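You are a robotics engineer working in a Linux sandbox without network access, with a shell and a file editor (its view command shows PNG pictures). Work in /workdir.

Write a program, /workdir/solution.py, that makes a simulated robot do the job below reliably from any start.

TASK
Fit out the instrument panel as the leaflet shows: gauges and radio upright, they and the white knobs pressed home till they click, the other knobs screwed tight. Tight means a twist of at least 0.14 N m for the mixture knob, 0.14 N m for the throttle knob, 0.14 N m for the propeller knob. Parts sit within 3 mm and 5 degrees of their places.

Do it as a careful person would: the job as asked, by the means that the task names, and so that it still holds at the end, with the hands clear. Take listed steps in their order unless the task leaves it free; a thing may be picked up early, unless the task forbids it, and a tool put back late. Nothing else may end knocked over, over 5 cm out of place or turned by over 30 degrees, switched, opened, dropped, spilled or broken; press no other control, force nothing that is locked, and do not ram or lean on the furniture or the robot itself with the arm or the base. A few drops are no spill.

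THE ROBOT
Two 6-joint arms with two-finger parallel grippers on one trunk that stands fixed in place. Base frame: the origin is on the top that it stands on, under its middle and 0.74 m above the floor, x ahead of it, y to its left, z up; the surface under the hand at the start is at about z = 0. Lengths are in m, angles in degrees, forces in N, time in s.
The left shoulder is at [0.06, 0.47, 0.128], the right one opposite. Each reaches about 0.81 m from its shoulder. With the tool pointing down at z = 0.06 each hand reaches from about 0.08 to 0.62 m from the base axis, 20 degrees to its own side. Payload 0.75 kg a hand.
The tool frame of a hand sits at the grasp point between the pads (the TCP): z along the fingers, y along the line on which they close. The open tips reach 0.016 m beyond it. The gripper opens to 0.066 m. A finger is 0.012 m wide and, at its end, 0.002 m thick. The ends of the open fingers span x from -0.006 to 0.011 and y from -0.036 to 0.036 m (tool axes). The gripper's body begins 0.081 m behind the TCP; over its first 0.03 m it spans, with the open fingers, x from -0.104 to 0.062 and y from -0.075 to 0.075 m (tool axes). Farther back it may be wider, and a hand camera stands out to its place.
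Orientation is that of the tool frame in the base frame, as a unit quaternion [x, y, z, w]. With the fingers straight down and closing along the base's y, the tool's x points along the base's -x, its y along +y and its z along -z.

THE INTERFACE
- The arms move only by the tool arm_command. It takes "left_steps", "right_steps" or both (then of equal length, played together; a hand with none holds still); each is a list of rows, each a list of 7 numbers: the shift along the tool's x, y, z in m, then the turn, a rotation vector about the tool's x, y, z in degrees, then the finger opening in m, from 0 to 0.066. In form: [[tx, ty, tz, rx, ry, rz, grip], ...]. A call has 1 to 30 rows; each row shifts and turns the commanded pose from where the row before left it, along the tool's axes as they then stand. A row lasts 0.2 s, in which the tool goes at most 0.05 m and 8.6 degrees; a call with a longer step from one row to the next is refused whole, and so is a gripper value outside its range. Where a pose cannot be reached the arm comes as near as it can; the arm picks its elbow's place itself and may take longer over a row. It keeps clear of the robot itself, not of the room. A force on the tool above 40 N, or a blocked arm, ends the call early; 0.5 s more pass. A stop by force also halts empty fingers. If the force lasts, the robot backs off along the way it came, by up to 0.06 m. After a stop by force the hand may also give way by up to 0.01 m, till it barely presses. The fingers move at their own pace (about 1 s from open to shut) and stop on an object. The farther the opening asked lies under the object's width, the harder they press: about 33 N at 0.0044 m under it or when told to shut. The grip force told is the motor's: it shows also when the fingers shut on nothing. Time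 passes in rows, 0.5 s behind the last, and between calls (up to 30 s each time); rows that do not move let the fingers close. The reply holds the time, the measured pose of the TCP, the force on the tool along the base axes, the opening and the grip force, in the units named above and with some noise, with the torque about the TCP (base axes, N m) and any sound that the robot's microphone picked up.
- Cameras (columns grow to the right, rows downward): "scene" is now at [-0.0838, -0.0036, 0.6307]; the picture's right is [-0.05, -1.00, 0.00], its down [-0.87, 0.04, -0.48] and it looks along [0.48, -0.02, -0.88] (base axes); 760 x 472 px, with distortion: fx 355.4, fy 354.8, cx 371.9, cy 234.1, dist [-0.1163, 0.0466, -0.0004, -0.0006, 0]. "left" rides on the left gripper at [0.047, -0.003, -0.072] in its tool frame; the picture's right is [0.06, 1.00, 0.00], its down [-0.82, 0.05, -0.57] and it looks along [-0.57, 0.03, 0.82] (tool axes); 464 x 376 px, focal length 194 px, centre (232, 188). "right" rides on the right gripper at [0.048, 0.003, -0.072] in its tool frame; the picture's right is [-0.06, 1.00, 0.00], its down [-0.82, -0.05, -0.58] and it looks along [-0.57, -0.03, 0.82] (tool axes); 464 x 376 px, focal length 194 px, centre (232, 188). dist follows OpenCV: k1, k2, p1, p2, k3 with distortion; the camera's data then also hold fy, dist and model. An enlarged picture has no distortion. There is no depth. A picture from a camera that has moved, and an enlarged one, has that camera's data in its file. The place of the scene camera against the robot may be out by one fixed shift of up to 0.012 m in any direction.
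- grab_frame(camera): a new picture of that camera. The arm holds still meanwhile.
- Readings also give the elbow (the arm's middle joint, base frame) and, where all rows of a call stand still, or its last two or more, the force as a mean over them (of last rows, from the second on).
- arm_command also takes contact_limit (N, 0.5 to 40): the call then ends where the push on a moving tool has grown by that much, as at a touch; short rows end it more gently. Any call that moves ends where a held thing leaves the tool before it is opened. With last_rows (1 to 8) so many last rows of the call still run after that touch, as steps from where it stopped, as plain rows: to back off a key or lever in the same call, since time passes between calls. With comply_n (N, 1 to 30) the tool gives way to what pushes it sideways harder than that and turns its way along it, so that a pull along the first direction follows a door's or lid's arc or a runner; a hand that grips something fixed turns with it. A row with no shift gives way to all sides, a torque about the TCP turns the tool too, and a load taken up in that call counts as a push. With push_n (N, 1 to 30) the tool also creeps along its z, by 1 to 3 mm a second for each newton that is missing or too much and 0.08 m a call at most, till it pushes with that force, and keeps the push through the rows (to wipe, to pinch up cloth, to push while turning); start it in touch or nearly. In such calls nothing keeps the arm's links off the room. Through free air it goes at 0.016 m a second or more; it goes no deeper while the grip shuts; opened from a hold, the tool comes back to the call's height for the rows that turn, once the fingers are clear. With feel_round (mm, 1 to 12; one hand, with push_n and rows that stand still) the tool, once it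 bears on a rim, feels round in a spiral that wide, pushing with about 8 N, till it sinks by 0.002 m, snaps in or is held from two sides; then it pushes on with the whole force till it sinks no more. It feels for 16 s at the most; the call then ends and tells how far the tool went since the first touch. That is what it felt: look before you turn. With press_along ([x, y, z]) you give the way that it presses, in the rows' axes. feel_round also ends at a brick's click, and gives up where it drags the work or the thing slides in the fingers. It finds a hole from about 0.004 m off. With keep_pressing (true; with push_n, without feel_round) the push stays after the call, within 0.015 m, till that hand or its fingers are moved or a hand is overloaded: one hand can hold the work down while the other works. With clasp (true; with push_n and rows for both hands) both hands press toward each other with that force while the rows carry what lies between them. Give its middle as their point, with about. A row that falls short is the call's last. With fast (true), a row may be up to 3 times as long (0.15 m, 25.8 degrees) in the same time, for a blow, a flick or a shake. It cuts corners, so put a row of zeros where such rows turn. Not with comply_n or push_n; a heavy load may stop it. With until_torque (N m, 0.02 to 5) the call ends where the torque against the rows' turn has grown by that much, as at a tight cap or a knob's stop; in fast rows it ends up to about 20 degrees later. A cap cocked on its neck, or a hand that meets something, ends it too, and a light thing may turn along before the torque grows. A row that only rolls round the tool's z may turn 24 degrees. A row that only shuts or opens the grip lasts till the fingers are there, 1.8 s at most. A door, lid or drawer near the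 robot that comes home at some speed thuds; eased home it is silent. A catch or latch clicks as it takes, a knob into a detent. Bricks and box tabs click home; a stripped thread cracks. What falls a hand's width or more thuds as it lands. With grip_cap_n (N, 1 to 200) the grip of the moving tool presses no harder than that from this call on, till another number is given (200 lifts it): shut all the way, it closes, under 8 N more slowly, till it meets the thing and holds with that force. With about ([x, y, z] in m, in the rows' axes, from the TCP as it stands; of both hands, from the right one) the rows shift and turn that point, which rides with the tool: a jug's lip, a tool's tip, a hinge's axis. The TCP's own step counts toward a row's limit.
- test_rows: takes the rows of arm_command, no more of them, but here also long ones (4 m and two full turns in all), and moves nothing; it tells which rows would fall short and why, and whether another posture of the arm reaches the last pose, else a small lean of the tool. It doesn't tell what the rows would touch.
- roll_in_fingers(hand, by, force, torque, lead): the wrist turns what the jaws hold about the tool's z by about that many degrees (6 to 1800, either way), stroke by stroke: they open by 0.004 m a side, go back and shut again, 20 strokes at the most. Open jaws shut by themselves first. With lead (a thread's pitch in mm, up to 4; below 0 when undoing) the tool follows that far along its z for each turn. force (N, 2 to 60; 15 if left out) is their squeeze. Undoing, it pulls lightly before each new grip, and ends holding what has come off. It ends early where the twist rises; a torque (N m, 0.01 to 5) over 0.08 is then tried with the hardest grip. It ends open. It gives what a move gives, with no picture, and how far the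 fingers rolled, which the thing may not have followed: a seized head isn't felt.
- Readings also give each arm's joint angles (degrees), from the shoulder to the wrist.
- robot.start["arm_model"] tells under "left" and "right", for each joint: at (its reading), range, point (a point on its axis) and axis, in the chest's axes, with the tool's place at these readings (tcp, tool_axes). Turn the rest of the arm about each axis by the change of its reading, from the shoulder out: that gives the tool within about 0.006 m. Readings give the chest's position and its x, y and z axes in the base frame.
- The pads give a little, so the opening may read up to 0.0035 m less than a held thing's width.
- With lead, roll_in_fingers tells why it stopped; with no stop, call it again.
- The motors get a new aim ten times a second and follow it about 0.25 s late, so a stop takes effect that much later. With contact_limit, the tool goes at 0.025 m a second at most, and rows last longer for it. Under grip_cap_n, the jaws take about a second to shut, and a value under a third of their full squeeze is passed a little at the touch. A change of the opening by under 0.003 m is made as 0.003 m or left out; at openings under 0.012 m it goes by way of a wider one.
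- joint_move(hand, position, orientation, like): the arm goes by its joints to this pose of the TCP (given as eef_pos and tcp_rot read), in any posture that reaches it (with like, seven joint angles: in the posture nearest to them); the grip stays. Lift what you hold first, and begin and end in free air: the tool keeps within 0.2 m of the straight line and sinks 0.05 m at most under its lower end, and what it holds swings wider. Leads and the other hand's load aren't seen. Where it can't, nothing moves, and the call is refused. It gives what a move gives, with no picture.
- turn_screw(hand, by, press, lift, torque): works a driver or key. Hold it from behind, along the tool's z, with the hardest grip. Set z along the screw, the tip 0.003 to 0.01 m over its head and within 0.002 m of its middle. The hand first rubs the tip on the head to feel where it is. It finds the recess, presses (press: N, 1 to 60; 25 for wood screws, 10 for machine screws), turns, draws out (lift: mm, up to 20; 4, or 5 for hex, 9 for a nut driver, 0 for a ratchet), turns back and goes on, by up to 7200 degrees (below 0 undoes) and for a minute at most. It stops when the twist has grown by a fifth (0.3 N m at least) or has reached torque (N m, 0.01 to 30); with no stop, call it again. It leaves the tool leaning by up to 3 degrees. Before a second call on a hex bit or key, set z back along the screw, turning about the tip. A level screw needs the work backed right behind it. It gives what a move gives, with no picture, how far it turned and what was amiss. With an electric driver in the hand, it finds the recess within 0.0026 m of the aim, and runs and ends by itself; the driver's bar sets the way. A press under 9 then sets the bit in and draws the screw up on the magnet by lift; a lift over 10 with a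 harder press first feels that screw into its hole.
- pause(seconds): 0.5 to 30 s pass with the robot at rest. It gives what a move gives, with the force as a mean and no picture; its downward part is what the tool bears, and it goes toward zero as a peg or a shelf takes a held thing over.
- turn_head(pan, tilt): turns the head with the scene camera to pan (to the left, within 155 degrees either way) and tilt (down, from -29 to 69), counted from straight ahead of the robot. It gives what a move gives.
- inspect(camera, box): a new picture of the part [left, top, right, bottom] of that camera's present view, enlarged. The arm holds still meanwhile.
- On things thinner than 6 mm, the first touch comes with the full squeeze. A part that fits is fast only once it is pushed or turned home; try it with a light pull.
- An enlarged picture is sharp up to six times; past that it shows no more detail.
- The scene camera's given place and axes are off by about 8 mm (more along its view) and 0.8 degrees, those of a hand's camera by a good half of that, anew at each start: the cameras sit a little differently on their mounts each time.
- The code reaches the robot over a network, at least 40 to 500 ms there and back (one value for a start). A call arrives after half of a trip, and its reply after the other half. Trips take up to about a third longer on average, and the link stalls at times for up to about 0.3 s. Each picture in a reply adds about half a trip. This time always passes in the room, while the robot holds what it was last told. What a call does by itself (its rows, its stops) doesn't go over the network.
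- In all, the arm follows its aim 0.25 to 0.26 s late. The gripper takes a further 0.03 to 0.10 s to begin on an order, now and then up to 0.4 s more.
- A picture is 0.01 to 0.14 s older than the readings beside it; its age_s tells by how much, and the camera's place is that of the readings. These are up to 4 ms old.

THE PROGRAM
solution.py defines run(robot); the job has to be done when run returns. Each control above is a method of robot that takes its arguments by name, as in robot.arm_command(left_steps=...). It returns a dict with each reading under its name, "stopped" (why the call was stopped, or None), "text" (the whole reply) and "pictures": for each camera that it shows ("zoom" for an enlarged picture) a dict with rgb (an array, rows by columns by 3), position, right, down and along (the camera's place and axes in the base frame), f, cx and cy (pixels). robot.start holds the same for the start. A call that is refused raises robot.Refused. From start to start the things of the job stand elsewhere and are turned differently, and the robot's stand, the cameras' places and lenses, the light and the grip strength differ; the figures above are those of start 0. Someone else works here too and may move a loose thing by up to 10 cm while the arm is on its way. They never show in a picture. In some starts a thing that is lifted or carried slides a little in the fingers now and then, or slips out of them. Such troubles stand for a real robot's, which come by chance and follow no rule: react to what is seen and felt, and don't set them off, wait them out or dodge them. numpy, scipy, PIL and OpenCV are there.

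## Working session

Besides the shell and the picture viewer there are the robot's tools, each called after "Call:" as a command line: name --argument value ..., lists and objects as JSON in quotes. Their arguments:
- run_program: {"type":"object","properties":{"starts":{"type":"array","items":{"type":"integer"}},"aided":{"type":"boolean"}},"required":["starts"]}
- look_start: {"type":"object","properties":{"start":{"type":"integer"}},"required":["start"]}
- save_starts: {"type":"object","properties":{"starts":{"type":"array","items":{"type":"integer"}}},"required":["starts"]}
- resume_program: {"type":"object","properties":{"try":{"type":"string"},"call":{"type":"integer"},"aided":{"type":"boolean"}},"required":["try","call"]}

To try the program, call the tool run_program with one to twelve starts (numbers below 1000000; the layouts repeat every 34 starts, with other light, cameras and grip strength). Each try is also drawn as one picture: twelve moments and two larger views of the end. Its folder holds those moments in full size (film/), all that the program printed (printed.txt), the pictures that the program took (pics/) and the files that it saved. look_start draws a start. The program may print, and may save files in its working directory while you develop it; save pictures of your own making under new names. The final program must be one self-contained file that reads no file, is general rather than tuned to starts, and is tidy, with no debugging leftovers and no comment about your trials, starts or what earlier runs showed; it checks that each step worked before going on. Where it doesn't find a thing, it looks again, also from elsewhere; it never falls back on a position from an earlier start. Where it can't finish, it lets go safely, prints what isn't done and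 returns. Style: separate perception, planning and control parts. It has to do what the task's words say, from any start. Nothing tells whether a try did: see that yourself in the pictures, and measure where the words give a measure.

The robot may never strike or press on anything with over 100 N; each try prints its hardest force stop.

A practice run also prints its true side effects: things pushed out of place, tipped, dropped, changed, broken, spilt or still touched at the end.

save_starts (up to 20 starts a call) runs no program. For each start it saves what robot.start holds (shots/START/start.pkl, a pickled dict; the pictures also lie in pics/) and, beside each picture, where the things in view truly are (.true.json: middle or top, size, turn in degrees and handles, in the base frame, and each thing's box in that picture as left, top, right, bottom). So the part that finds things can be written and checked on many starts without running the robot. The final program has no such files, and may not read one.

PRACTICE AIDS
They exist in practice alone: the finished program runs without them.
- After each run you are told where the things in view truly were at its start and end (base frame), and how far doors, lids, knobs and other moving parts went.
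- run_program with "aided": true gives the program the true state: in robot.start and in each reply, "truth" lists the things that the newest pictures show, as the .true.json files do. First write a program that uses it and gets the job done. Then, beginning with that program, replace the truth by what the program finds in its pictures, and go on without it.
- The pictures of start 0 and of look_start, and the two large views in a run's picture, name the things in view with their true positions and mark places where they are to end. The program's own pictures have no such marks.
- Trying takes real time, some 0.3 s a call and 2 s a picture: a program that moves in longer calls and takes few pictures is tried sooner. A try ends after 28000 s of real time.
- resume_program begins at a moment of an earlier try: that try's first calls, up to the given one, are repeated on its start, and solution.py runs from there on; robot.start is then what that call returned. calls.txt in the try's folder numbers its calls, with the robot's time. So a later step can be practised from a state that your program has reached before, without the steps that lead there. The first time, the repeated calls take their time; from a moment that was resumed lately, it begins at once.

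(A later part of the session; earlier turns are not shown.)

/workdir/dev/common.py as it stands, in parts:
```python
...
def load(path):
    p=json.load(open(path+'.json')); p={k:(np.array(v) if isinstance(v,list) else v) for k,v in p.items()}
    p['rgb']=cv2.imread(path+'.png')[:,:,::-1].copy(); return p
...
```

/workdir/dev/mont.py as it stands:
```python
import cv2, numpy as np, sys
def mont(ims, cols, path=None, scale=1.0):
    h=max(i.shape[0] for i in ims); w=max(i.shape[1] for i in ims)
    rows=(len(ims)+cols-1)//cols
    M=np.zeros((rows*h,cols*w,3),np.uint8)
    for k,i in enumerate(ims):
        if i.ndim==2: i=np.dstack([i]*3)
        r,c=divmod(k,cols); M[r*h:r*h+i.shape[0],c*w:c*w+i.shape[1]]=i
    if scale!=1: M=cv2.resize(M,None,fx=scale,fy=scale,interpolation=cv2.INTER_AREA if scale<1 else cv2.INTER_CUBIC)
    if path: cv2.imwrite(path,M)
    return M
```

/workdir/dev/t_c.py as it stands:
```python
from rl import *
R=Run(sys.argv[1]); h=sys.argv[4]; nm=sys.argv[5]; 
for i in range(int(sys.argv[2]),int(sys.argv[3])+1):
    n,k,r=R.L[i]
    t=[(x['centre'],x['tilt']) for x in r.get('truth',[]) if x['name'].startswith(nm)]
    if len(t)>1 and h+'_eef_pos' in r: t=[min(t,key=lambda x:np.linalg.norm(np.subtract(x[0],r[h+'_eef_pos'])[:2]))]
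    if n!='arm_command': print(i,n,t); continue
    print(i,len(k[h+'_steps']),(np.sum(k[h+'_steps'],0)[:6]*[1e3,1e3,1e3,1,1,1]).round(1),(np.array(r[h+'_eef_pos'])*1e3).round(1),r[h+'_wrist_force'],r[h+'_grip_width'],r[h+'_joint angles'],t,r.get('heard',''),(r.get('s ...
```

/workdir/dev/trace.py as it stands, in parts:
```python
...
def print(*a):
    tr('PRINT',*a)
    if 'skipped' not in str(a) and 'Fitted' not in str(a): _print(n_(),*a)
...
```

```bash
cd /workdir/dev; W=170 ./tt.sh 037_start145 375 400 'zzzz'; python3 t_c.py 037_start145 380 395 right "radio knob" 2>&1 | cut -c1-230; cat rl.py | head -50; cat ../src/35_finding.py
```

```text
 375 settle [-1.0 -0.0 0.7 -0.0 -0.2 -0.2]
 377 press 17 [ 6. -15. 27.] (218 19 93.0 y-60 l0.5)
 378 ! snap stopped in row 1 (left hand): the force on the tool passed its limit at 40 N 
 378 press 25 [-3. 6. -2.] (219 20 92.5 y-60 l0.3)
 380 grip 0.04 -> 0.0402
 381 check_seat
 382 panel [-0.0 -0.1 -0.0 0.0 -0.0 -0.0]
 383 measure volume knob 11.1/12.0 (215 20 77.1 y-90 l0.4) moved [0.0 0.1 0.1 0.4 0.2 0.0]
 383 seat [0.0 0.1 0.1 0.4 0.2 0.0]
 383 PRINT Fitted the volume knob
 383 PART tuning knob call 383 t=485 real 407
 383 LEG tuning knob right tilt 12 w 0.0191 merit 30 (193 -390 14.2 y30 l0.0) -> (200 -360 14.4 y0 l0.0) 
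 383 pick_up
 384 travel left (270 500 300.0 y0 l0.0) [-0.2 -1.3 -0.5 -0.5 0.2 -0.0]
 385 travel right (196 -388 79.2 y30 l12.0) [2.0 -0.8 -0.7 -0.1 0.4 -0.2]
 386 measure tuning knob 7.1/12.0 (196 -395 14.7 y30 l0.0) moved [2.9 -5.3 0.5 0.0 -0.0 -0.0]
 386 give_up
 388 grip 0.0335 -> 0.0335
 390 grip 0.0331 -> 0.0335
 391 PRINT Trouble: the tuning knob is not where the hand expects it
 391 look_round
 392 travel right (224 -387 206.2 y0 l20.0) [0.5 -1.1 -0.3 -0.2 -0.2 0.1]
 393 found tuning knob None truth 
 393 survey
 394 travel right (270 -500 300.0 y0 l0.0) [-1.0 -0.4 -0.3 -0.1 0.5 -0.0]
Traceback (most recent call last):
  File "/workdir/dev/t_c.py", line 8, in <module>
    print(i,len(k[h+'_steps']),(np.sum(k[h+'_steps'],0)[:6]*[1e3,1e3,1e3,1,1,1]).round(1),(np.array(r[h+'_eef_pos'])*1e3).round(1),r[h+'_wrist_force'],r[h+'_grip_width'],r[h+'_joint angles'],t,r.get('heard',''),(r.get('stopped') o
                ~^^^^^^^^^^^^
KeyError: 'right_steps'
# run loader: R=Run('010_start0'); R.pic(call) -> picture dict ; R.sight(call)
from common import load,mont,pickle,glob,os,sys
from lib import *
import __main__, lib
for _n in ("Solid","Fit","Grasp"): setattr(__main__,_n,getattr(lib,_n))
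np.set_printoptions(precision=4,suppress=True,linewidth=180)
def mm(T): v=six(T); return np.r_[v[:3]*1000,np.degrees(v[3:])].round(2)
def ex(text): return [l for l in text.split('\n') if not l.startswith(('left_','right_','chest','head pan','left joints','right joints'))]
class Run:
    def __init__(s,name):
        s.dir=glob.glob(f'/workdir/runs/{name}*')[0]; s.L=pickle.load(open(s.dir+'/log.pkl','rb'))
        fs=[f[:-4] for f in sorted(glob.glob(s.dir+'/pics/*.png'),key=lambda f:int(os.path.basename(f).split('_')[0]))]
        calls=[i for i,(n,k,d) in enumerate(s.L) if i and d['pictures']]; fs=fs[len(fs)-len(calls):]
        s.files=dict(zip(calls,fs)); s.S={d['call']:d for d in pickle.load(open(s.dir+'/sights.pkl','rb'))}
    def pic(s,c): return load(s.files[c])
    def img(s,c): return cv2.imread(s.files[c]+'.png')
    def sight(s,c,mask=True):
        d=s.S[c]; return Sight(s.pic(c),d['frame'],[placed(d['tool'],p) for p in Hand.fingers(d['opening'])] if mask and 'tool' in d else None)
    def show(s,calls,cols=4,scale=1,path='/workdir/tmp/m.png'):
        ims=[]
        for c in calls:
            c=min(s.files,key=lambda k:abs(k-c)); i=s.img(c)
            if i.shape[1]>500: i=cv2.resize(i,(604,376),interpolation=cv2.INTER_AREA)[:,70:534].copy()
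            cv2.putText(i,str(c),(4,18),0,0.6,(255,0,255),2); ims.append(i)
        mont(ims,cols,path,scale)
def draw(sight,solids,crop=None,size=300,col=(0,255,0),img=None):
    im=np.ascontiguousarray(sight.rgb[...,::-1].astype(np.uint8)) if img is None else img
    im=(im*(0.7+0.3*sight.clear[...,None])).astype(np.uint8)
    px=sight.project(np.concatenate([s.corners() for s in solids]) if crop is None else crop); c=(px.min(0)+px.max(0))/2; r=(px.max(0)-px.min(0)).max()*0.7; k=size/2/r
    M=np.array([[k,0,size/2-k*c[0]],[0,k,size/2-k*c[1]]]); im=cv2.warpAffine(im,M,(size,size),flags=cv2.INTER_CUBIC)
    for s in solids:
        p=sight.project(s.corners())@M[:,:2].T+M[:,2]; cv2.polylines(im,[cv2.convexHull((p*16).astype(np.int32))],True,col,1,cv2.LINE_AA,4)
    return im
if __name__=='__main__':
    R=Run(sys.argv[1]); a=sys.argv[2:]
    if len(a)==1 and '-' in a[0]: lo,hi=map(int,a[0].split('-')); calls=[c for c in R.files if lo<=c<=hi]
    else: calls=list(map(int,a))
    n=len(calls); R.show(calls,min(n,4 if n<=12 else 6),0.85 if n<=8 else 0.7 if n<=12 else 0.55)
# ======================================================================================
# Perception: finding things in a picture
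# ======================================================================================

def best_match(sight, plane, extent, pitch, patterns, image=None, method=cv2.TM_CCOEFF_NORMED):
    """Where on a frame's xy plane one of several patterns fits best: (score, key, position)."""
    columns, rows = (round(length / pitch) for length in extent)
    flat, _ = sight.flattened(plane, columns, rows, pitch, image)
    results = []
    for key, pattern in patterns.items():
        scores = cv2.matchTemplate(flat, pattern, method)
        _, score, _, (column, row) = cv2.minMaxLoc(scores)
        results.append((score, key, placed(plane, lattice(*scores.shape[::-1], pitch)[row, column])))
    return max(results, key=lambda result: result[0])


def face_match(sight, centre, extent, part, facing=np.eye(4)):
    """The score and the pose of the best place, level with centre, for a part's face that looks along a frame's z."""
    pitch, size, ray = 0.0015, part.FACE_SIZE, centre - sight.frame[:3, 3]
    patterns = {yaw: part.face.tile(0, 0, size, size, pitch, yaw) for yaw in range(0, 360, 10)}
    # The face's axes as the camera throws them on the level plane.
    plane = pose(centre)
    plane[:3, :2] = facing[:3, :2] - np.outer(ray / ray[2], facing[2, :2])
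    score, yaw, position = best_match(sight, plane, np.add(extent, size), pitch, patterns)
    return score, pose(position) @ facing @ turn(Z, yaw)


def find_panel(sight):
    """The panel's rough pose, by its grey plate and its dark openings."""
    pitch, patterns = 0.003, {}
    for yaw in range(-135, -44, 3):
        x, y, _ = np.moveaxis(placed(turn(Z, -yaw), lattice(96, 124, pitch)), -1, 0)
        pattern = np.where((abs(x) < Panel.WIDTH / 2) & (abs(y) < Panel.DEPTH / 2), 0.45, 0.8)
        for name, (middle_x, middle_y, *_) in list(Panel.PLACES.items())[:7]:
            width, depth = Panel.SLOT if name == "radio" else Panel.HOLE
            pattern[(abs(x - middle_x) < width / 2) & (abs(y - middle_y) < depth / 2)] = 0.0
        patterns[yaw] = cv2.GaussianBlur(pattern.astype(np.float32), (0, 0), 1)
    shade = np.log(sight.rgb[..., 0] + 10)
    _, yaw, position = best_match(sight, shift(0.3, 0, Panel.HEIGHT), (0.56, 1.0), pitch, patterns, shade)
    return upright(position, yaw)


def find_leaflet(sight):
    """The middle of the leaflet's foot, with x pointing to its back, by where the table gives way to the paper."""
    pitch, patterns = 0.004, {}
    for yaw in range(-20, 21, 2):
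        x, y, _ = np.moveaxis(placed(turn(Z, -yaw), lattice(48, 120, pitch)), -1, 0)
        paper = (abs(y) < 0.21) & (0 < x) & (x < 0.02)
        around = (abs(y) < 0.24) & (abs(x) < 0.02) & ~paper
        patterns[yaw] = (paper / paper.sum() - around / around.sum()).astype(np.float32)
    score, yaw, position = best_match(sight, shift(0.55), (0.42, 1.2), pitch, patterns,
                                      likeness(sight, "white"), cv2.TM_CCORR)
    return score, upright(position, yaw)


def likeness(sight, colour):
    """How much each pixel looks like that colour and unlike the table, from 0 to 1."""
    if colour not in sight.likenesses:
        pixels = sight.rgb[::3, ::3].reshape(-1, 3) + 1
        red, green, blue = pixels.T
        tan = pixels[(blue < 0.83 * green) & (blue > 0.4 * green) & (red > 0.9 * green) & (red < 1.4 * green)
                     & (green > 70)]
        table = np.median(tan, 0) if len(tan) > 50 else np.array([200.0, 185.0, 130.0])
        red, green, blue = np.moveaxis(np.log((cv2.GaussianBlur(sight.rgb, (0, 0), 0.6) + 4) / table), -1, 0)

        def above(values, threshold, softness):
            return np.clip(0.5 + (values - threshold) / softness, 0, 1)

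        plain = above(-abs(red - blue + 0.2), -0.8, 0.2) * above(green - red, -0.5, 0.2)
        looks = {"black": above(-green, 0.75, 0.3) * plain, "red": above(red - green, 0.45, 0.3),
                 "blue": above(blue - red, 0.95, 0.4), "white": above(blue - red, 0.17, 0.12) * above(blue, 0.05, 0.2)}
        looks["jet"] = above(-green, 1.2, 0.7)
        looks["any"] = np.maximum(above(-green, 0.5, 0.3), above(blue - red, 0.17, 0.12))
        sight.likenesses = {name: image.astype(np.float32) for name, image in looks.items()}
    return sight.likenesses[colour]


def silhouette_matches(sight, centre, extent, postures, colour, corners, patches=()):
    """Scores and poses at which a convex body fills its silhouette with its colour and nothing around it.

    A patch is some points of the body, a colour and what that colour counts for there.
    """
    pitch = 0.004
    spots = (lattice(round(extent[0] / pitch), round(extent[1] / pitch), pitch) + centre).reshape(-1, 3)
    middle = sight.project(spots + placed(postures[0], corners.mean(0)) * Z)[:, None]
    spots = spots[(sight.shows(middle) & (sight.read(likeness(sight, colour), middle) > 0.5))[:, 0]][:4000]
    if not len(spots):
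        return []
    compass = ring(1, 0, 16)[:, :2]
    margin = 0.003 * sight.focal[0] / np.linalg.norm(spots - sight.frame[:3, 3], axis=1)[:, None, None] + 1
    postures = [pose(-placed(posture, corners.mean(0)) * (1, 1, 0)) @ posture for posture in postures]
    scores = np.zeros((len(postures), len(spots)))
    for index, posture in enumerate(postures):
        pixels = sight.project(spots[:, None] + placed(posture, corners))
        rim = np.take_along_axis(pixels, (pixels @ compass.T).argmax(1)[..., None], 1)
        outside, centres = rim + margin * compass, pixels.mean(1, keepdims=True)
        outside, rim = (np.concatenate([p * t + np.roll(p, 1, 1) * (1 - t) for t in (0.25, 0.5, 0.75, 1)], 1)
                        for p in (outside, rim))
        tests = [(0.75 * rim + 0.25 * centres, colour, 0.5), (0.3 * rim + 0.7 * centres, colour, 0.5),
                 (outside, colour, -1)]
        tests += [(sight.project(spots[:, None] + placed(posture, points)), *rest) for points, *rest in patches]
        for probes, look, weight in tests:
            seen, unsure = sight.shows(probes), 0.1 * probes.shape[1]
            filled = (sight.read(likeness(sight, look), probes) * seen).sum(1)
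            scores[index] += weight * (filled + 0.5 * unsure * (weight < 0)) / (seen.sum(1) + unsure)
    matches = []
    for spot in np.argsort(-scores.max(0))[:400]:
        frame = pose(spots[spot]) @ postures[scores[:, spot].argmax()]
        if scores[:, spot].max() > 0.25 and all(gap(frame, other)[0] > 0.025 for _, other in matches):
            matches.append((scores[:, spot].max(), frame))
    return matches


def find_part(part, views, others, guesses=()):
    """The part's most likely pose in some views, or None. A view is a sight and a level patch: centre and extent."""
    matches = []
    for sight, centre, extent in views:
        sight.hide(others)
        matches += [(score, frame, sight) for score, frame in part.search(sight, np.array(centre, float), extent)]
        matches += [(0.6, frame, sight) for frame in guesses]
    best = (0.7 + part.LEAST_SHARE, None)
    for score, frame, sight in sorted(matches, key=lambda match: -match[0])[:5]:
        if score > 0.45 and all(solid.distance(frame[:3, 3]) > 0 for solid in others):
            fit = part.best_fit(sight, part.lookalikes(frame), 0.006, part.doubt(frame, 0.005, 6))
            score += fit.share - 0.15 * min(2, sum(gap(fit.frame, decoy)[0] < 0.02 for decoy in part.decoys))
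            if fit.agreeing >= 3 and score > best[0]:
                best = (score, fit.frame)
    return best[1]


def find_askew(part, sight, centres):
    """The pose of a part that lies anyhow near one of some points and shows its face, or None."""
    facings = [np.eye(4)] + [turn(Z, yaw) @ turn(X, lean) for lean, step in ((28, 60), (55, 30), (80, 20))
                             for yaw in range(0, 360, step)]
    matches = [face_match(sight, centre, (0.1, 0.1), part, facing) for centre in centres for facing in facings
               if angle_between(facing[:3, 2], sight.frame[:3, 3] - centre) < 65]
    prints, fits = [feature for feature in part.features if isinstance(feature, Print)], []
    for _, frame in sorted(matches, key=lambda match: -match[0])[:8]:
        for spread in (0.01, 0.003):
            fit = fit_pose([sight], frame, prints, (0.004, 0.002, 0.001), (spread,) * 3 + (1000 * spread,) * 3)
            frame = fit.frame
        if fit.agreeing >= 5 and fit.share > 0.65:
            fits.append(fit)
    return max(fits, key=lambda fit: fit.agreeing).frame if fits else None


def find_tumbled(gauge, sights, levels):
    """The pose of a gauge that lies on its side or face down, by its outline in several views; or None.

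    A level is the middle of a patch, the colour in which the gauge stands out there, and the solids to leave out.
    """
    def fitted(views, frame, reaches):
        return fit_pose(views, frame, gauge.outlines, reaches, level_doubt(frame, 0.005, 8))

    fits = []
    for sight, (centre, colour, others) in itertools.product(sights, levels):
        sight.hide(others)
        matches = sorted(gauge.search_tumbled(sight, centre, (0.26, 0.26), colour), key=lambda match: -match[0])
        sight.hide([])
        fits += [fitted([sight], frame, (0.008, 0.004, 0.002, 0.001)) for score, frame in matches[:6] if score > 0.4]
    fits = sorted(fits, key=lambda fit: -fit.share * min(fit.agreeing, 6))[:10]
    fits = [fitted(sights, fit.frame, (0.004, 0.002, 0.001)) for fit in fits]
    return max((fit for fit in fits if fit.agreeing > 12 and fit.share > 0.6), key=lambda fit: fit.agreeing,
               default=Fit(None, 0, 0, None)).frame
```

```bash
cd /workdir/dev; grep -E "found|PART|LEG" ../runs/037_start145/trace.txt | grep -v -E "gauge|radio " | cut -c1-140 | head -50; python3 rl.py 037_start145 386 393 397 398 399 400 401 402
```

```text
  15     found volume knob (58 -243 14.3 y-0 l0.0) truth 
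  15     found tuning knob (193 -390 14.2 y-0 l0.0) truth 
  15     found mixture knob (85 -40 20.2 y-0 l0.0) truth ([0.083, -0.028, 0.01], 92.0)
  15     found propeller knob None truth ([0.187, -0.372, 0.01], -78.0)
  15     found throttle knob (245 -364 20.0 y0 l0.0) truth ([0.242, -0.354, 0.01], -39.0)
 318 PART volume knob call 318 t=409 real 346
 318   LEG volume knob right tilt 0 w 0.0191 merit 28 (58 -243 14.3 y90 l0.0) -> (215 20 77.0 y-30 l0.0) home
 383 PART tuning knob call 383 t=485 real 407
 383   LEG tuning knob right tilt 12 w 0.0191 merit 30 (193 -390 14.2 y30 l0.0) -> (200 -360 14.4 y0 l0.0) 
 393     found tuning knob None truth 
 402     found tuning knob None truth 
 402     found mixture knob (85 -40 20.2 y-0 l0.0) truth ([0.083, -0.028, 0.01], 92.0)
 402     found propeller knob (190 -383 20.2 y-0 l0.0) truth ([0.187, -0.372, 0.01], -78.0)
 402     found throttle knob (245 -364 20.0 y-0 l0.0) truth ([0.242, -0.354, 0.01], -39.0)
 403     found tuning knob None truth 
 405     found tuning knob None truth 
 407     found tuning knob None truth 
 410     found tuning knob None truth 
 413     found tuning knob None truth 
 415     found tuning knob None truth 
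 417     found tuning knob None truth 
 419     found tuning knob None truth 
 421     found tuning knob None truth 
 423     found tuning knob None truth 
 425     found tuning knob None truth 
 427     found tuning knob None truth 
 429     found tuning knob None truth 
 432     found tuning knob None truth 
 434     found tuning knob None truth 
 436     found tuning knob None truth 
 438     found tuning knob None truth 
 440     found tuning knob None truth 
 442     found tuning knob None truth 
 451     found tuning knob None truth 
 451     found mixture knob (85 -40 20.2 y-0 l0.0) truth ([0.083, -0.028, 0.01], 92.0)
 451     found propeller knob (190 -383 20.2 y0 l0.0) truth ([0.187, -0.372, 0.01], -78.0)
 451     found throttle knob (245 -364 20.0 y-0 l0.0) truth ([0.242, -0.354, 0.01], -39.0)
 452     found tuning knob None truth 
 454     found tuning knob None truth 
 456     found tuning knob None truth 
 459     found tuning knob None truth 
 462     found tuning knob None truth 
 464     found tuning knob None truth 
 466     found tuning knob None truth 
 468     found tuning knob None truth 
 470     found tuning knob None truth 
 472     found tuning knob None truth 
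 474     found tuning knob None truth 
 476     found tuning knob None truth 
 478     found tuning knob None truth 
```

View /workdir/tmp/m.png

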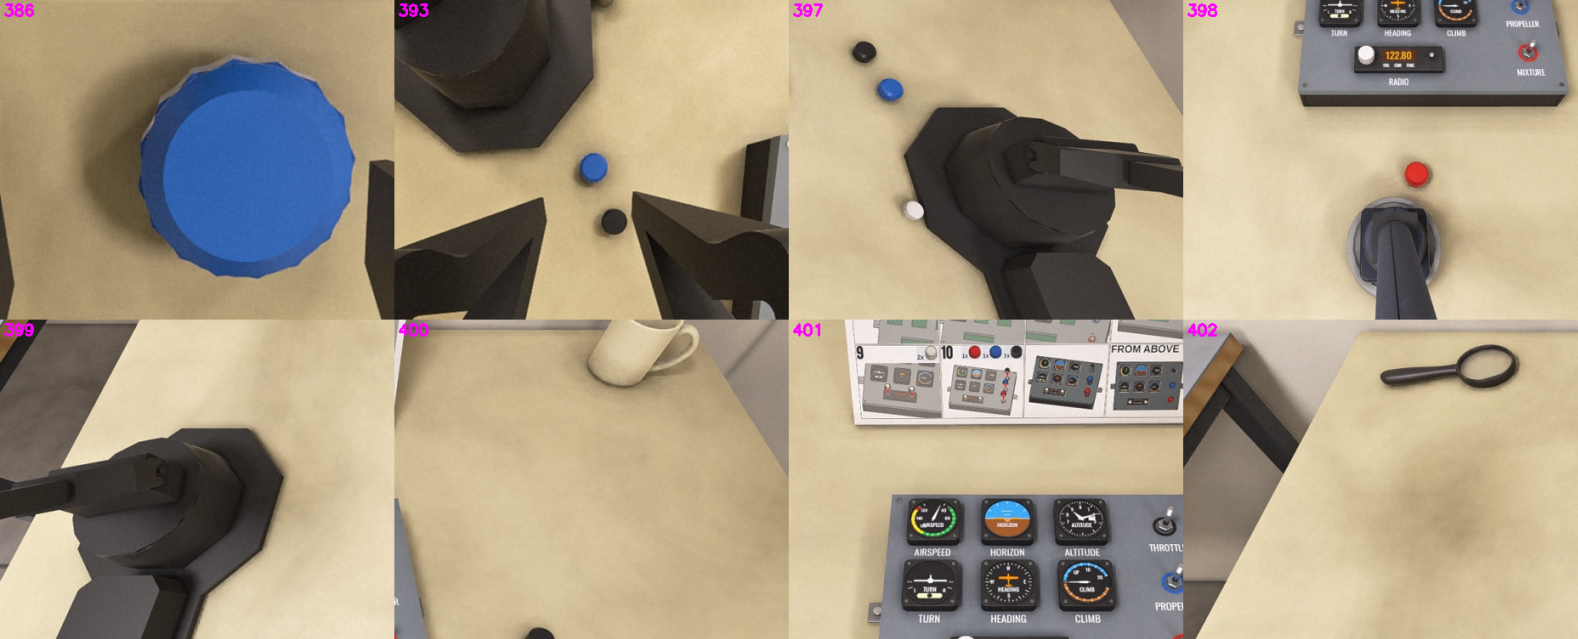

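```bash
cd /workdir/src; sed -n '/^class Part/,/^class Gauge/p;/^class Knob/,$p' 30_things.py
```

```text
class Part:
    """A loose part. Its frame lies at the middle of its face, with z out of the face.

    Its home is a pose on the panel; entry is how far above that it first meets its hole or shaft.
    """

    TILTS = (0, 12, -12, 24, -24, 35)
    SPINS = (0,)
    FACE_SIZE = None  # The size of the square of artwork by which it is found.
    LEAST_SHARE = 0.4
    # The most that the hand may lean while it fits the part, and that the part may turn in the fingers.
    MOST_TILT, MOST_PIVOT = 35, 12
    MOST_ASIDE = 0.006  # How far aside its face can seem to be while it is in its hole or on its shaft.
    # On its way in: how deep it is lowered, and how deep it must then be seen.
    ENTRY_STAGES = ((0.007, 0.003), (0.012, 0.007))
    loose_doubt = seat_doubt = (0.003, 0.003, 0.003, 3, 3, 3)

    def __init__(self, name, height, shape, features, home, entry):
        self.name, self.height, self.shape, self.features = name, height, shape, features
        self.home, self.entry = home, entry
        self.standing = shift(z=height)
        self.rests = [self.standing]
        self.frame = None
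        self.fast = False  # It has clicked, or is tight.
        self.decoys = []  # Places where it seemed to lie, but the hand did not find it.
        self.lost_at = None  # Where it went missing.

    def solids(self, frame=None):
        return [solid.at(self.frame if frame is None else frame) for solid in self.shape]

    def corners(self, frame=None, margin=0.0):
        return np.concatenate([solid.corners(margin) for solid in self.solids(frame)])

    @property
    def most_proud(self):
        """How far over its home it stands at most, once it is in its hole or on its shaft."""
        return self.entry - self.ENTRY_STAGES[-1][1]

    def rest(self, frame):
        """The posture on the table that is nearest to a pose."""
        return max(self.rests, key=lambda rest: rest[2, :3] @ frame[2, :3])

    def righted(self, frame):
        """The posture on the table into which a part that lies so is turned next."""
        return self.standing

    def spins(self, frame):
        """The turns about its z that make no difference to taking the part at a pose."""
        return self.SPINS

    def features_in(self, sight, frame):
        return self.features

    def lookalikes(self, frame):
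        """The poses that are easily taken for this one, itself first."""
        return [frame]

    def awkwardness(self, twist):
        """What speaks against fitting the part with the last joint at this angle."""
        return 0.005 * abs(twist)

    def doubt(self, frame, metres, degrees):
        """How far the part may lie from this frame, along the frame's axes."""
        rest = self.rest(frame)
        if self.FACE_SIZE and (angle_between(rest[2, :3], frame[2, :3]) > 2 or frame[2, 3] > rest[2, 3] + 0.005):
            return np.repeat((metres, degrees), 3)
        return level_doubt(frame, metres, degrees * (len(self.SPINS) == 1))

    def is_shown_by(self, fit):
        return fit.agreeing >= 3 and fit.share >= self.LEAST_SHARE

    def measure(self, sight, frame, reach, spread):
        """The best fit near a frame; where it is poor, fits from some frames round about are tried as well."""
        reaches = [r for r in (reach, reach / 2, reach / 4) if r > 0.001] + [0.001, 0.001]
        features = self.features_in(sight, frame)
        best = fit_pose([sight], frame, features, reaches, spread)
        steps = np.diag(np.r_[spread[:3], np.radians(spread[3:])])[np.r_[spread] > (0.0015,) * 3 + (1.5,) * 3]
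        for step in [sign * step for step in steps[::-1] for sign in (2, -2)]:
            if best.share < 0.8:
                other = fit_pose([sight], frame @ pose(step[:3], step[3:]), features, reaches, spread)
                best = other if other.agreeing > best.agreeing else best
        return best

    def best_fit(self, sight, frames, reach, spread):
        """The fit near the first frame that fits well, or else the best one; spread is along the first one's axes."""
        fits = []
        for frame in frames:
            shares = (frames[0][:3, :3].T @ frame[:3, :3]) ** 2
            fits.append(self.measure(sight, frame, reach, np.sqrt(np.reshape(spread, (2, 3)) ** 2 @ shares).ravel()))
            if fits[-1].share > 0.85:
                break
        return max(fits, key=lambda fit: fit.merit(frames[0]))


class Gauge(Part):
class Knob(Part):
    SPINS = tuple(range(0, 360, 30))
    LEAST_SHARE = 0.62
    MOST_TILT, MOST_PIVOT, MOST_ASIDE = 0, 4, 0.0022
    BEST_TWISTS = (-90, 90)
    ENTRY_STAGES = Part.ENTRY_STAGES[:1]
    loose_doubt, seat_doubt = (0.002, 0.002, 0.001, 1, 1, 0.01), (0.001, 0.001, 0.003, 1, 1, 0.01)

    def __init__(self, name, colour, height, profile, home, entry):
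        """The profile is radius and z of the top's rim, of the shoulder and of the side's lower end."""
        top, shoulder, foot = (ring(radius, z, 32) for radius, z in profile)
        self.colour, self.radius, self.body = colour, profile[1][0], np.r_[top, shoulder, foot]
        outline = Outline(None, 8, self.body, inner=(np.r_[top, shoulder], top))
        super().__init__(name + " knob", height, [post(self.radius, -height, 0)], [outline], home, entry)

    def awkwardness(self, twist):
        """The hand strays most along the arm; fingers that close that way keep the knob from swinging."""
        return 0.07 * np.clip(min(abs(twist - best) for best in self.BEST_TWISTS) - 15, 0, 75)

    def grasps(self, frame):
        return [pinch((0, 0, -0.0115 + abs(tilt) / 15000), 0, tilt, 2 * self.radius, 0) for tilt in self.TILTS]

    def search(self, sight, centre, extent):
        return silhouette_matches(sight, centre, extent, [self.standing], self.colour, self.body[::3])


class PushKnob(Knob):
    def __init__(self, name, x):
        home = Panel.place("radio", Radio.BEZEL + 0.016) @ shift(x)
        profile = (0.00805, 0), (0.00955, -0.0016), (0.0095, -0.0144)
        super().__init__(name, "white", 0.0144, profile, home, Radio.SHAFT - 0.0015)


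class ScrewKnob(Knob):
    THREAD = 0.006  # How far over its home the thread catches it.
    STROKES = 7  # So many strokes run it down; a light grip that turns on after that is slipping.
    TORQUE = 0.26
    most_proud = THREAD + 0.003
    BEST_TWISTS = (-90,)

    def __init__(self, name, colour):
        home = Panel.place(name, Panel.SHAFT_TOP + 0.0125)
        profile = (0.01085, 0), (0.01385, -0.0038), (0.01385, -0.0154)
        super().__init__(name, colour, 0.020, profile, home, self.THREAD + 0.002)


def kit():
    """The parts in the leaflet's order."""
    return [*(Gauge(name) for name in Gauge.HEIGHTS), Radio(),
            *(PushKnob(name, x) for name, x in zip(("volume", "tuning"), Radio.SHAFTS)),
            ScrewKnob("mixture", "red"), ScrewKnob("propeller", "blue"), ScrewKnob("throttle", "black")]
```

```bash
cd /workdir/dev; cat common.py | head -30; cat t_plan.py | head -60; ls ../shots | tr '\n' ' '; ls -d ../runs/*_start{9,43,77,111} 2>/dev/null
```

```text
import numpy as np, cv2, json, pickle, glob, sys, os
from scipy.spatial.transform import Rotation as Ro
from scipy.optimize import least_squares
from mont import mont
np.set_printoptions(precision=4,suppress=True,linewidth=180)
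def load(path):
    p=json.load(open(path+'.json')); p={k:(np.array(v) if isinstance(v,list) else v) for k,v in p.items()}
    p['rgb']=cv2.imread(path+'.png')[:,:,::-1].copy(); return p
def Kof(p): return np.array([[p['f'],0,p['cx']],[0,p.get('fy',p['f']),p['cy']],[0,0,1.]])
def Tof(p):
    T=np.eye(4); T[:3,:3]=Ro.from_matrix(np.c_[p['right'],p['down'],p['along']]).as_matrix(); T[:3,3]=p['position']; return T
def rt(v):
    T=np.eye(4); T[:3,:3]=Ro.from_rotvec(v[3:6]).as_matrix(); T[:3,3]=v[:3]; return T
def tv(T): return np.r_[T[:3,3],Ro.from_matrix(T[:3,:3]).as_rotvec()]
inv=np.linalg.inv
PIXOFF=0.5
def prj(p,Tco,X):
    Y=X@Tco[:3,:3].T+Tco[:3,3]; x=Y[...,0]/Y[...,2]; y=Y[...,1]/Y[...,2]
    if 'dist' in p:
        k1,k2,p1,p2,_=p['dist']; r2=x*x+y*y; f=1+k1*r2+k2*r2*r2; x,y=x*f+2*p1*x*y+p2*(r2+2*x*x),y*f+p1*(r2+2*y*y)+2*p2*x*y
    return np.stack([p['cx']-PIXOFF+p['f']*x,p['cy']-PIXOFF+p.get('fy',p['f'])*y],-1)
def rect(p,Tco,x0,x1,y0,y1,res,z=0):
    xs=np.arange(x0+res/2,x1,res); ys=np.arange(y1-res/2,y0,-res)
    X=np.stack(np.broadcast_arrays(xs[None],ys[:,None],z),-1); uv=prj(p,Tco,X).astype(np.float32)
    return cv2.remap(p['rgb'],uv[...,0],uv[...,1],cv2.INTER_CUBIC)
def pnp(p,X,uv,T0=None):
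    if T0 is None:
        ok,r,t=cv2.solvePnP(X.astype(float),uv.astype(float)+PIXOFF,Kof(p),None,flags=cv2.SOLVEPNP_SQPNP); T0=rt(np.r_[t.ravel(),r.ravel()])
    s=least_squares(lambda v:(prj(p,T0@rt(v),X)-uv).ravel(),np.zeros(6),x_scale=[.001]*3+[.01]*3)
    return T0@rt(s.x),s.fun
from rl import *
import time,json
WORLDS=pickle.load(open('worlds.pkl','rb'))
class Rb: pass
def world(s):
    st=pickle.load(open(f'/workdir/shots/{s}/start.pkl','rb')); r=Rb(); r.start=st
    arms=[Arm(r,h) for h in('left','right')]; B=Bench([a.kinematics.shoulder for a in arms]); T={}
    B.panel.frame,T=WORLDS[s]; h=Head(None); h.whole=h.sight(st['pictures']['scene'])
    lf=[t for t in T if t['name']=='leaflet']
    B.set_leaflet(upright((*lf[0]['centre'][:2],0),lf[0]['yaw']+90)@shift(-0.095) if lf else find_leaflet(h.whole)[1])
    W=[t for t in T if t['name']=='radio knob']
    for p in B.parts:
        t=W.pop() if isinstance(p,PushKnob) and W else ([t for t in T if t['name'].startswith(p.name) and 'radio knob'!=t['name']]+[None])[0]
        if t: p.frame=upright((*t['centre'][:2],0),t['yaw'] if len(p.SPINS)==1 else 0)@(shift(0,-0.012)@p.lying if p.name=='radio' else p.standing)
    return arms,B
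if __name__=='__main__':
  for s in map(int,sys.argv[1:]):
    arms,B=world(s); pl=Planner(B,arms); out=[]; t0=time.time()
    for p in B.parts:
        o=p.name[:4]+':'
        for k in range(4):
            if p.frame is None: o+='?'; break
            leg=pl.next_leg(p)
            if leg is None: o+='NONE'; break
            o+='%s%d(%d)'%(leg.arm.hand[0],leg.grasp.tilt,leg.merit); p.frame=leg.end
            if leg.ends_home: break
        p.frame=B.panel.frame@p.home; p.fast=True; out.append(o)
    print(s,' '.join(out),round(time.time()-t0),flush=True)
0 1 10 11 12 13 14 15 16 17 18 19 2 20 21 22 23 24 25 26 27 28 29 3 30 31 32 33 4 5 6 7 8 9 ../runs/023_start9
../runs/030_start9
../runs/033_start111
```

```bash
cd /workdir/dev; cat > t_near.py <<'E'
import json,glob,numpy as np
rows=[]
for f in sorted(glob.glob('/workdir/shots/*/pics/000_scene.true.json')):
    t=json.load(open(f)); s=int(f.split('/')[3])
    if isinstance(t,dict): t=t.get('things',t)
    for x in t:
        c=np.array(x.get('centre') or x.get('middle'))
        d=min(np.hypot(c[0]-0.06,c[1]-y) for y in (0.47,-0.47))
        rows.append((round(d,3),s,x['name'],c.round(3).tolist()))
for r in sorted(rows)[:14]: print(r)
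for r in rows:
    if r[1]%34==9 and 'knob' in r[2]: print(r)
E
python3 t_near.py
```

```text
(np.float64(0.118), 9, 'radio knob', [0.036, -0.354, 0.007])
(np.float64(0.13), 31, 'propeller knob', [0.166, -0.546, 0.01])
(np.float64(0.134), 27, 'throttle knob', [0.048, -0.337, 0.01])
(np.float64(0.138), 20, 'radio knob', [0.15, -0.574, 0.007])
(np.float64(0.14), 5, 'radio knob', [0.083, -0.332, 0.007])
(np.float64(0.14), 19, 'propeller knob', [0.198, -0.445, 0.01])
(np.float64(0.143), 1, 'propeller knob', [0.154, -0.362, 0.01])
(np.float64(0.145), 15, 'radio knob', [0.157, -0.362, 0.007])
(np.float64(0.148), 29, 'throttle knob', [0.091, -0.325, 0.01])
(np.float64(0.148), 31, 'radio knob', [0.164, -0.364, 0.007])
(np.float64(0.149), 21, 'mixture knob', [0.068, -0.321, 0.01])
(np.float64(0.149), 27, 'mixture knob', [0.193, -0.538, 0.01])
(np.float64(0.154), 8, 'heading gauge', [0.14, 0.338, 0.021])
(np.float64(0.154), 22, 'altitude gauge', [0.144, 0.341, 0.02])
(np.float64(0.238), 9, 'radio knob', [0.054, -0.232, 0.007])
(np.float64(0.118), 9, 'radio knob', [0.036, -0.354, 0.007])
(np.float64(0.443), 9, 'mixture knob', [0.083, -0.028, 0.01])
(np.float64(0.216), 9, 'throttle knob', [0.242, -0.354, 0.01])
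(np.float64(0.16), 9, 'propeller knob', [0.187, -0.372, 0.01])
```

```bash
cd /workdir/dev; grep -n -E "PART (tuning|volume)" ../runs/030_start9/trace.txt; grep -E "found (volume|tuning|propeller)|LEG (volume|tuning)" ../runs/030_start9/trace.txt ../runs/023_start9/trace.txt | cut -c1-190; python3 - <<'E'
import glob,os,cv2
from mont import mont
fs=sorted(glob.glob('/workdir/runs/036_start145/pics/*.png'),key=lambda f:int(os.path.basename(f).split('_')[0]))
L=[l.split() for l in open('/workdir/runs/036_start145/calls.txt')]
calls=[int(l[0]) for l in L if l[-1] in('inspect','grab_frame')]
print(len(fs),len(calls)); fs=fs[len(fs)-len(calls):]
ims=[]
for c,f in zip(calls,fs):
    if 345<=c<=425:
        i=cv2.imread(f); i=cv2.resize(i,(260,210),interpolation=cv2.INTER_AREA); cv2.putText(i,str(c),(4,18),0,0.6,(255,0,255),2); ims.append(i)
mont(ims[:36],6,'/workdir/tmp/m.png',1)
E
```

```text
../runs/030_start9/trace.txt:  15     found volume knob (38 -233 14.4 y-0 l0.0) truth 
../runs/030_start9/trace.txt:  15     found tuning knob None truth 
../runs/030_start9/trace.txt:  15     found propeller knob (171 -372 20.3 y-0 l0.0) truth ([0.187, -0.372, 0.01], -78.0)
../runs/030_start9/trace.txt: 495     found volume knob (38 -233 14.5 y0 l0.0) truth 
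../runs/030_start9/trace.txt: 495     found tuning knob None truth 
../runs/030_start9/trace.txt: 495     found propeller knob (171 -372 20.3 y-0 l0.0) truth ([0.187, -0.372, 0.01], -78.0)
../runs/030_start9/trace.txt: 498     found tuning knob None truth 
../runs/030_start9/trace.txt: 500     found tuning knob None truth 
../runs/030_start9/trace.txt: 503     found tuning knob None truth 
../runs/030_start9/trace.txt: 506     found tuning knob None truth 
../runs/030_start9/trace.txt: 508     found tuning knob None truth 
../runs/030_start9/trace.txt: 510     found tuning knob None truth 
../runs/030_start9/trace.txt: 512     found tuning knob None truth 
../runs/030_start9/trace.txt: 514     found tuning knob (22 -356 14.4 y0 l0.0) truth 
../runs/030_start9/trace.txt: 546     found volume knob (38 -233 14.3 y-0 l0.0) truth 
../runs/030_start9/trace.txt: 546     found tuning knob None truth 
../runs/030_start9/trace.txt: 546     found propeller knob (171 -372 20.3 y-0 l0.0) truth ([0.187, -0.372, 0.01], -78.0)
../runs/030_start9/trace.txt: 549     found tuning knob None truth 
../runs/030_start9/trace.txt: 551     found tuning knob None truth 
../runs/030_start9/trace.txt: 554     found tuning knob None truth 
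../runs/030_start9/trace.txt: 557     found tuning knob None truth 
../runs/030_start9/trace.txt: 559     found tuning knob None truth 
../runs/030_start9/trace.txt: 561     found tuning knob None truth 
../runs/030_start9/trace.txt: 563     found tuning knob None truth 
../runs/030_start9/trace.txt: 565     found tuning knob (21 -356 14.4 y0 l0.0) truth 
../runs/030_start9/trace.txt: 597     found volume knob (38 -233 14.3 y0 l0.0) truth 
../runs/030_start9/trace.txt: 597     found tuning knob None truth 
../runs/030_start9/trace.txt: 597     found propeller knob (171 -372 20.3 y-0 l0.0) truth ([0.187, -0.372, 0.01], -78.0)
../runs/030_start9/trace.txt: 600     found tuning knob None truth 
../runs/030_start9/trace.txt: 602     found tuning knob None truth 
../runs/030_start9/trace.txt: 605     found tuning knob None truth 
../runs/030_start9/trace.txt: 608     found tuning knob None truth 
../runs/030_start9/trace.txt: 610     found tuning knob None truth 
../runs/030_start9/trace.txt: 612     found tuning knob None truth 
../runs/030_start9/trace.txt: 614     found tuning knob None truth 
../runs/030_start9/trace.txt: 616     found tuning knob (21 -356 14.3 y-0 l0.0) truth 
../runs/030_start9/trace.txt: 648     found volume knob (38 -233 14.3 y-0 l0.0) truth 
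../runs/030_start9/trace.txt: 648     found tuning knob None truth 
../runs/030_start9/trace.txt: 648     found propeller knob (171 -372 20.3 y-0 l0.0) truth ([0.187, -0.372, 0.01], -78.0)
../runs/030_start9/trace.txt: 651     found tuning knob None truth 
../runs/030_start9/trace.txt: 653     found tuning knob None truth 
../runs/030_start9/trace.txt: 656     found tuning knob None truth 
../runs/030_start9/trace.txt: 659     found tuning knob None truth 
../runs/030_start9/trace.txt: 661     found tuning knob None truth 
../runs/030_start9/trace.txt: 663     found tuning knob None truth 
../runs/030_start9/trace.txt: 665     found tuning knob None truth 
../runs/030_start9/trace.txt: 667     found tuning knob (21 -356 14.4 y0 l0.0) truth 
../runs/023_start9/trace.txt:  15     found volume knob (38 -233 14.3 y-0 l0.0) truth 
../runs/023_start9/trace.txt:  15     found tuning knob None truth 
../runs/023_start9/trace.txt:  15     found propeller knob (171 -372 20.3 y-0 l0.0) truth ([0.187, -0.372, 0.01], -78.0)
../runs/023_start9/trace.txt: 120     found volume knob (38 -233 14.3 y-0 l0.0) truth 
../runs/023_start9/trace.txt: 120     found tuning knob None truth 
../runs/023_start9/trace.txt: 120     found propeller knob (171 -372 20.3 y-0 l0.0) truth ([0.187, -0.372, 0.01], -78.0)
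../runs/023_start9/trace.txt: 319   LEG volume knob right tilt 0 w 0.0191 merit 27 (38 -233 14.3 y90 l0.0) -> (194 31 77.0 y150 l0.0) home
../runs/023_start9/trace.txt: 356     found tuning knob None truth 
../runs/023_start9/trace.txt: 356     found propeller knob (171 -372 20.3 y-0 l0.0) truth ([0.187, -0.372, 0.01], -78.0)
../runs/023_start9/trace.txt: 358     found tuning knob None truth 
../runs/023_start9/trace.txt: 360     found tuning knob None truth 
../runs/023_start9/trace.txt: 363     found tuning knob None truth 
../runs/023_start9/trace.txt: 366     found tuning knob None truth 
../runs/023_start9/trace.txt: 368     found tuning knob None truth 
../runs/023_start9/trace.txt: 370     found tuning knob None truth 
../runs/023_start9/trace.txt: 372     found tuning knob (20 -356 14.2 y0 l0.0) truth 
../runs/023_start9/trace.txt: 372   LEG tuning knob right tilt 35 w 0.0191 merit 21 (20 -356 14.2 y90 l0.0) -> (40 -280 14.4 y90 l0.0) 
../runs/023_start9/trace.txt: 391   LEG tuning knob right tilt 0 w 0.0191 merit 27 (40 -280 14.4 y90 l0.0) -> (195 -49 77.0 y150 l0.0) home
280 277
```

View /workdir/tmp/m.png

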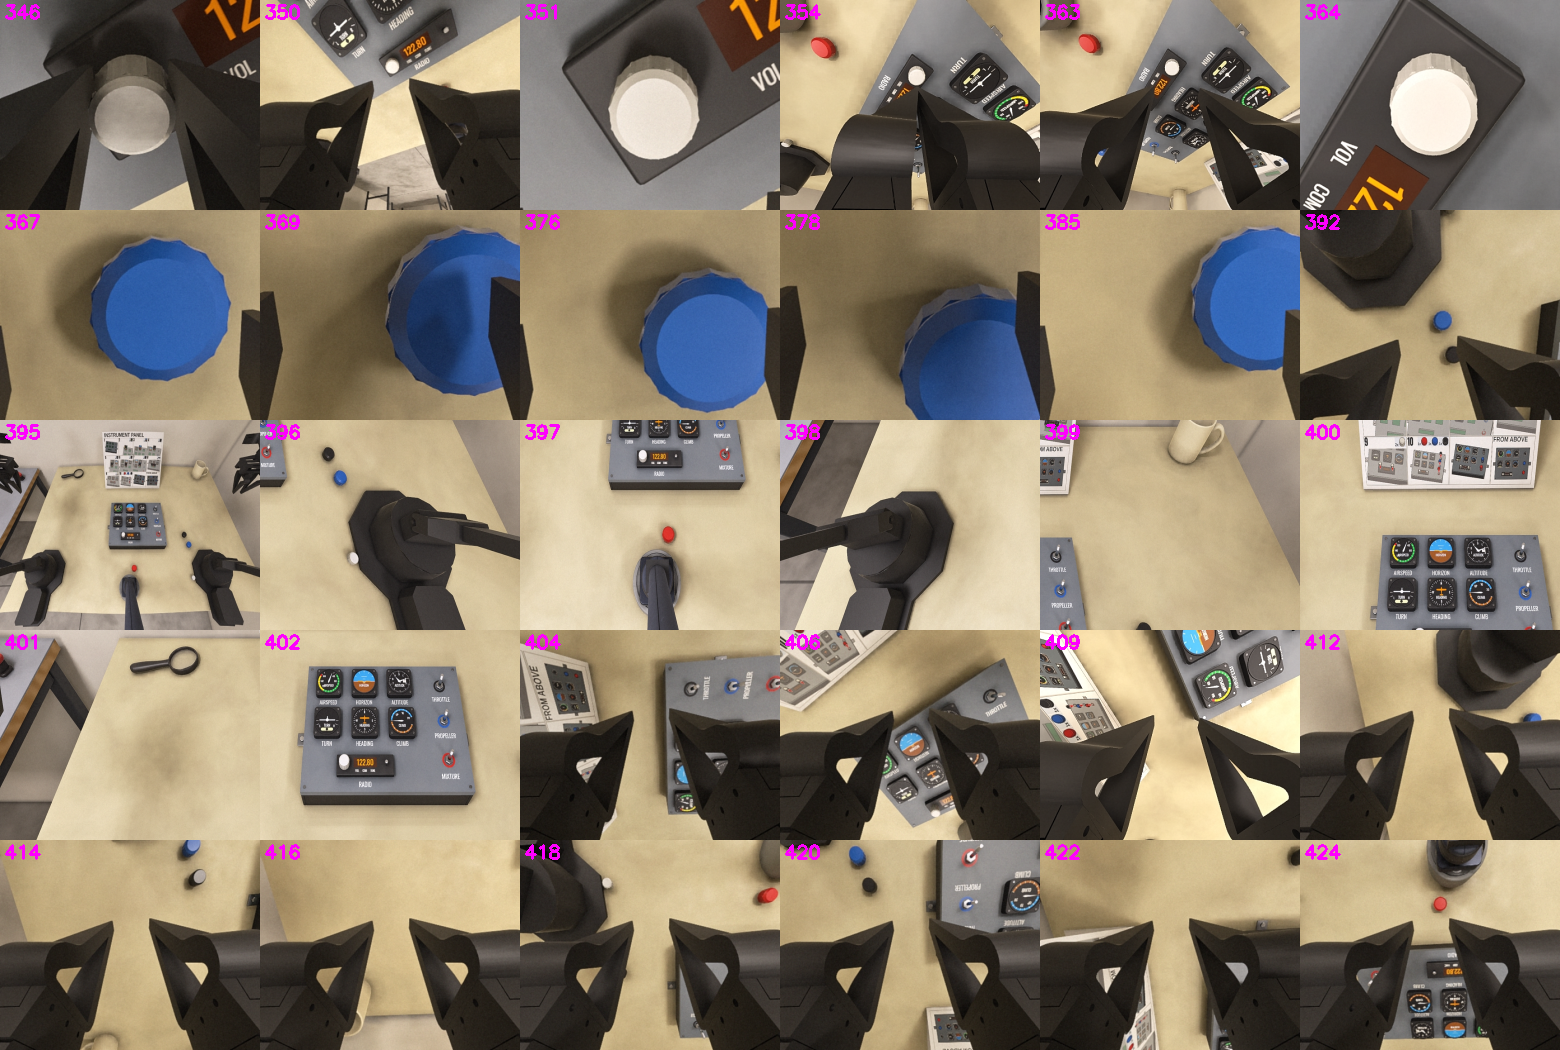

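```bash
cd /workdir/src; sed -n '/^class Sight/,/^def enlarged/p' 20_sight.py | head -90; cat 65_head.py
```

```text
class Sight:
    """A picture and the pose of its camera in the world."""

    def __init__(self, picture, frame, blinds=()):
        self.rgb = np.asarray(picture["rgb"], np.float32)
        self.size = np.array(self.rgb.shape[1::-1])
        self.frame = frame
        self.focal = np.array([picture["f"], picture.get("fy", picture["f"])])
        self.centre = np.array([picture["cx"], picture["cy"]]) - 0.5
        self.lens = picture.get("dist", (0, 0, 0, 0))[:4]
        self.light = np.percentile(self.rgb[::4, ::4, 1], 90).clip(100, 200) / 200
        self.likenesses = {}
        self.blinds = blinds
        self.clear = np.ones(self.rgb.shape[:2], np.float32)
        self.hide([])

    def project(self, points):
        """Pixels of world points; points behind the camera land far outside the picture."""
        local = placed(inverse(self.frame), points)
        flat = np.clip(local[..., :2] / np.maximum(local[..., 2:], 1e-4), -50, 50)
        x, y = flat[..., 0], flat[..., 1]
        k1, k2, p1, p2 = self.lens
        r2 = np.minimum(x * x + y * y, 3)
        radial = 1 + k1 * r2 + k2 * r2 * r2
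        bent = np.stack([x * radial + 2 * p1 * x * y + p2 * (r2 + 2 * x * x),
                         y * radial + 2 * p2 * x * y + p1 * (r2 + 2 * y * y)], -1)
        return self.centre + self.focal * bent

    def read(self, image, pixels, border=cv2.BORDER_REPLICATE):
        """Values of an image of this view at a grid or a list of pixels."""
        grid = np.asarray(pixels, np.float32)
        values = cv2.remap(image, grid.reshape(-1, grid.shape[-2], 2), None, cv2.INTER_LINEAR, borderMode=border)
        return values.reshape(grid.shape[:-1] + image.shape[2:])

    def shows(self, pixels):
        return self.read(self.clear, pixels, cv2.BORDER_CONSTANT) > 0.99

    def hide(self, solids, margin=0.002):
        """Leave out what the picture shows of these solids and of the robot."""
        self.clear[:] = 1
        for corners in [*self.blinds, *(solid.corners(margin) for solid in solids)]:
            depths = placed(inverse(self.frame), corners)[:, 2] - 0.01
            ahead = depths > 0
            if ahead.any():
                part = (depths[ahead, None] / (depths[ahead, None] - depths[~ahead]))[..., None]
                cuts = corners[ahead, None] * (1 - part) + corners[~ahead] * part
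                pixels = self.project(np.r_[corners[ahead], cuts.reshape(-1, 3)])
                cv2.fillConvexPoly(self.clear, cv2.convexHull(np.round(pixels).astype(np.int32)), 0.0)

    def footprint(self, frame):
        """Pixels per metre along a frame's x and y, as a 2 x 2 matrix."""
        pixels = self.project(placed(frame, [(0, 0, 0), (0.001, 0, 0), (0, 0.001, 0)]))
        return (pixels[1:] - pixels[0]).T / 0.001

    def flattened(self, frame, columns, rows, pitch, image=None):
        """The frame's xy plane seen square on, and the picture's pixels for it."""
        pixels = self.project(placed(frame, lattice(columns, rows, pitch)))
        return self.read(self.rgb if image is None else image, pixels), pixels


def enlarged(robot, camera, whole, points):
class Head:
    """The scene camera, whose pose is put right by the panel's known height and size."""

    def __init__(self, robot):
        self.robot = robot
        self.error = np.eye(4)
        self.whole = None

    def sight(self, picture):
        return Sight(picture, camera_pose(picture) @ self.error)

    def face(self, pan, tilt=58):
        self.robot.turn_head(pan=pan, tilt=tilt)
        self.whole = self.sight(self.robot.grab_frame(camera="scene")["pictures"]["scene"])
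        return self.whole

    def look(self, at):
        return self.sight(enlarged(self.robot, "scene", self.whole, at))

    def level_by(self, panel_frame):
        """Correct the camera so that the panel, as it was seen, lies level at its height; gives that pose."""
        camera = self.whole.frame
        seen = inverse(camera) @ panel_frame
        true_panel = swung(panel_frame, Z)
        true_camera = true_panel @ inverse(seen)
        true_panel[:2, 3] += camera[:2, 3] - true_camera[:2, 3]
        true_panel[2, 3] = Panel.HEIGHT
        self.whole.frame = true_panel @ inverse(seen)
        self.error = self.error @ inverse(camera) @ self.whole.frame
        return true_panel
```

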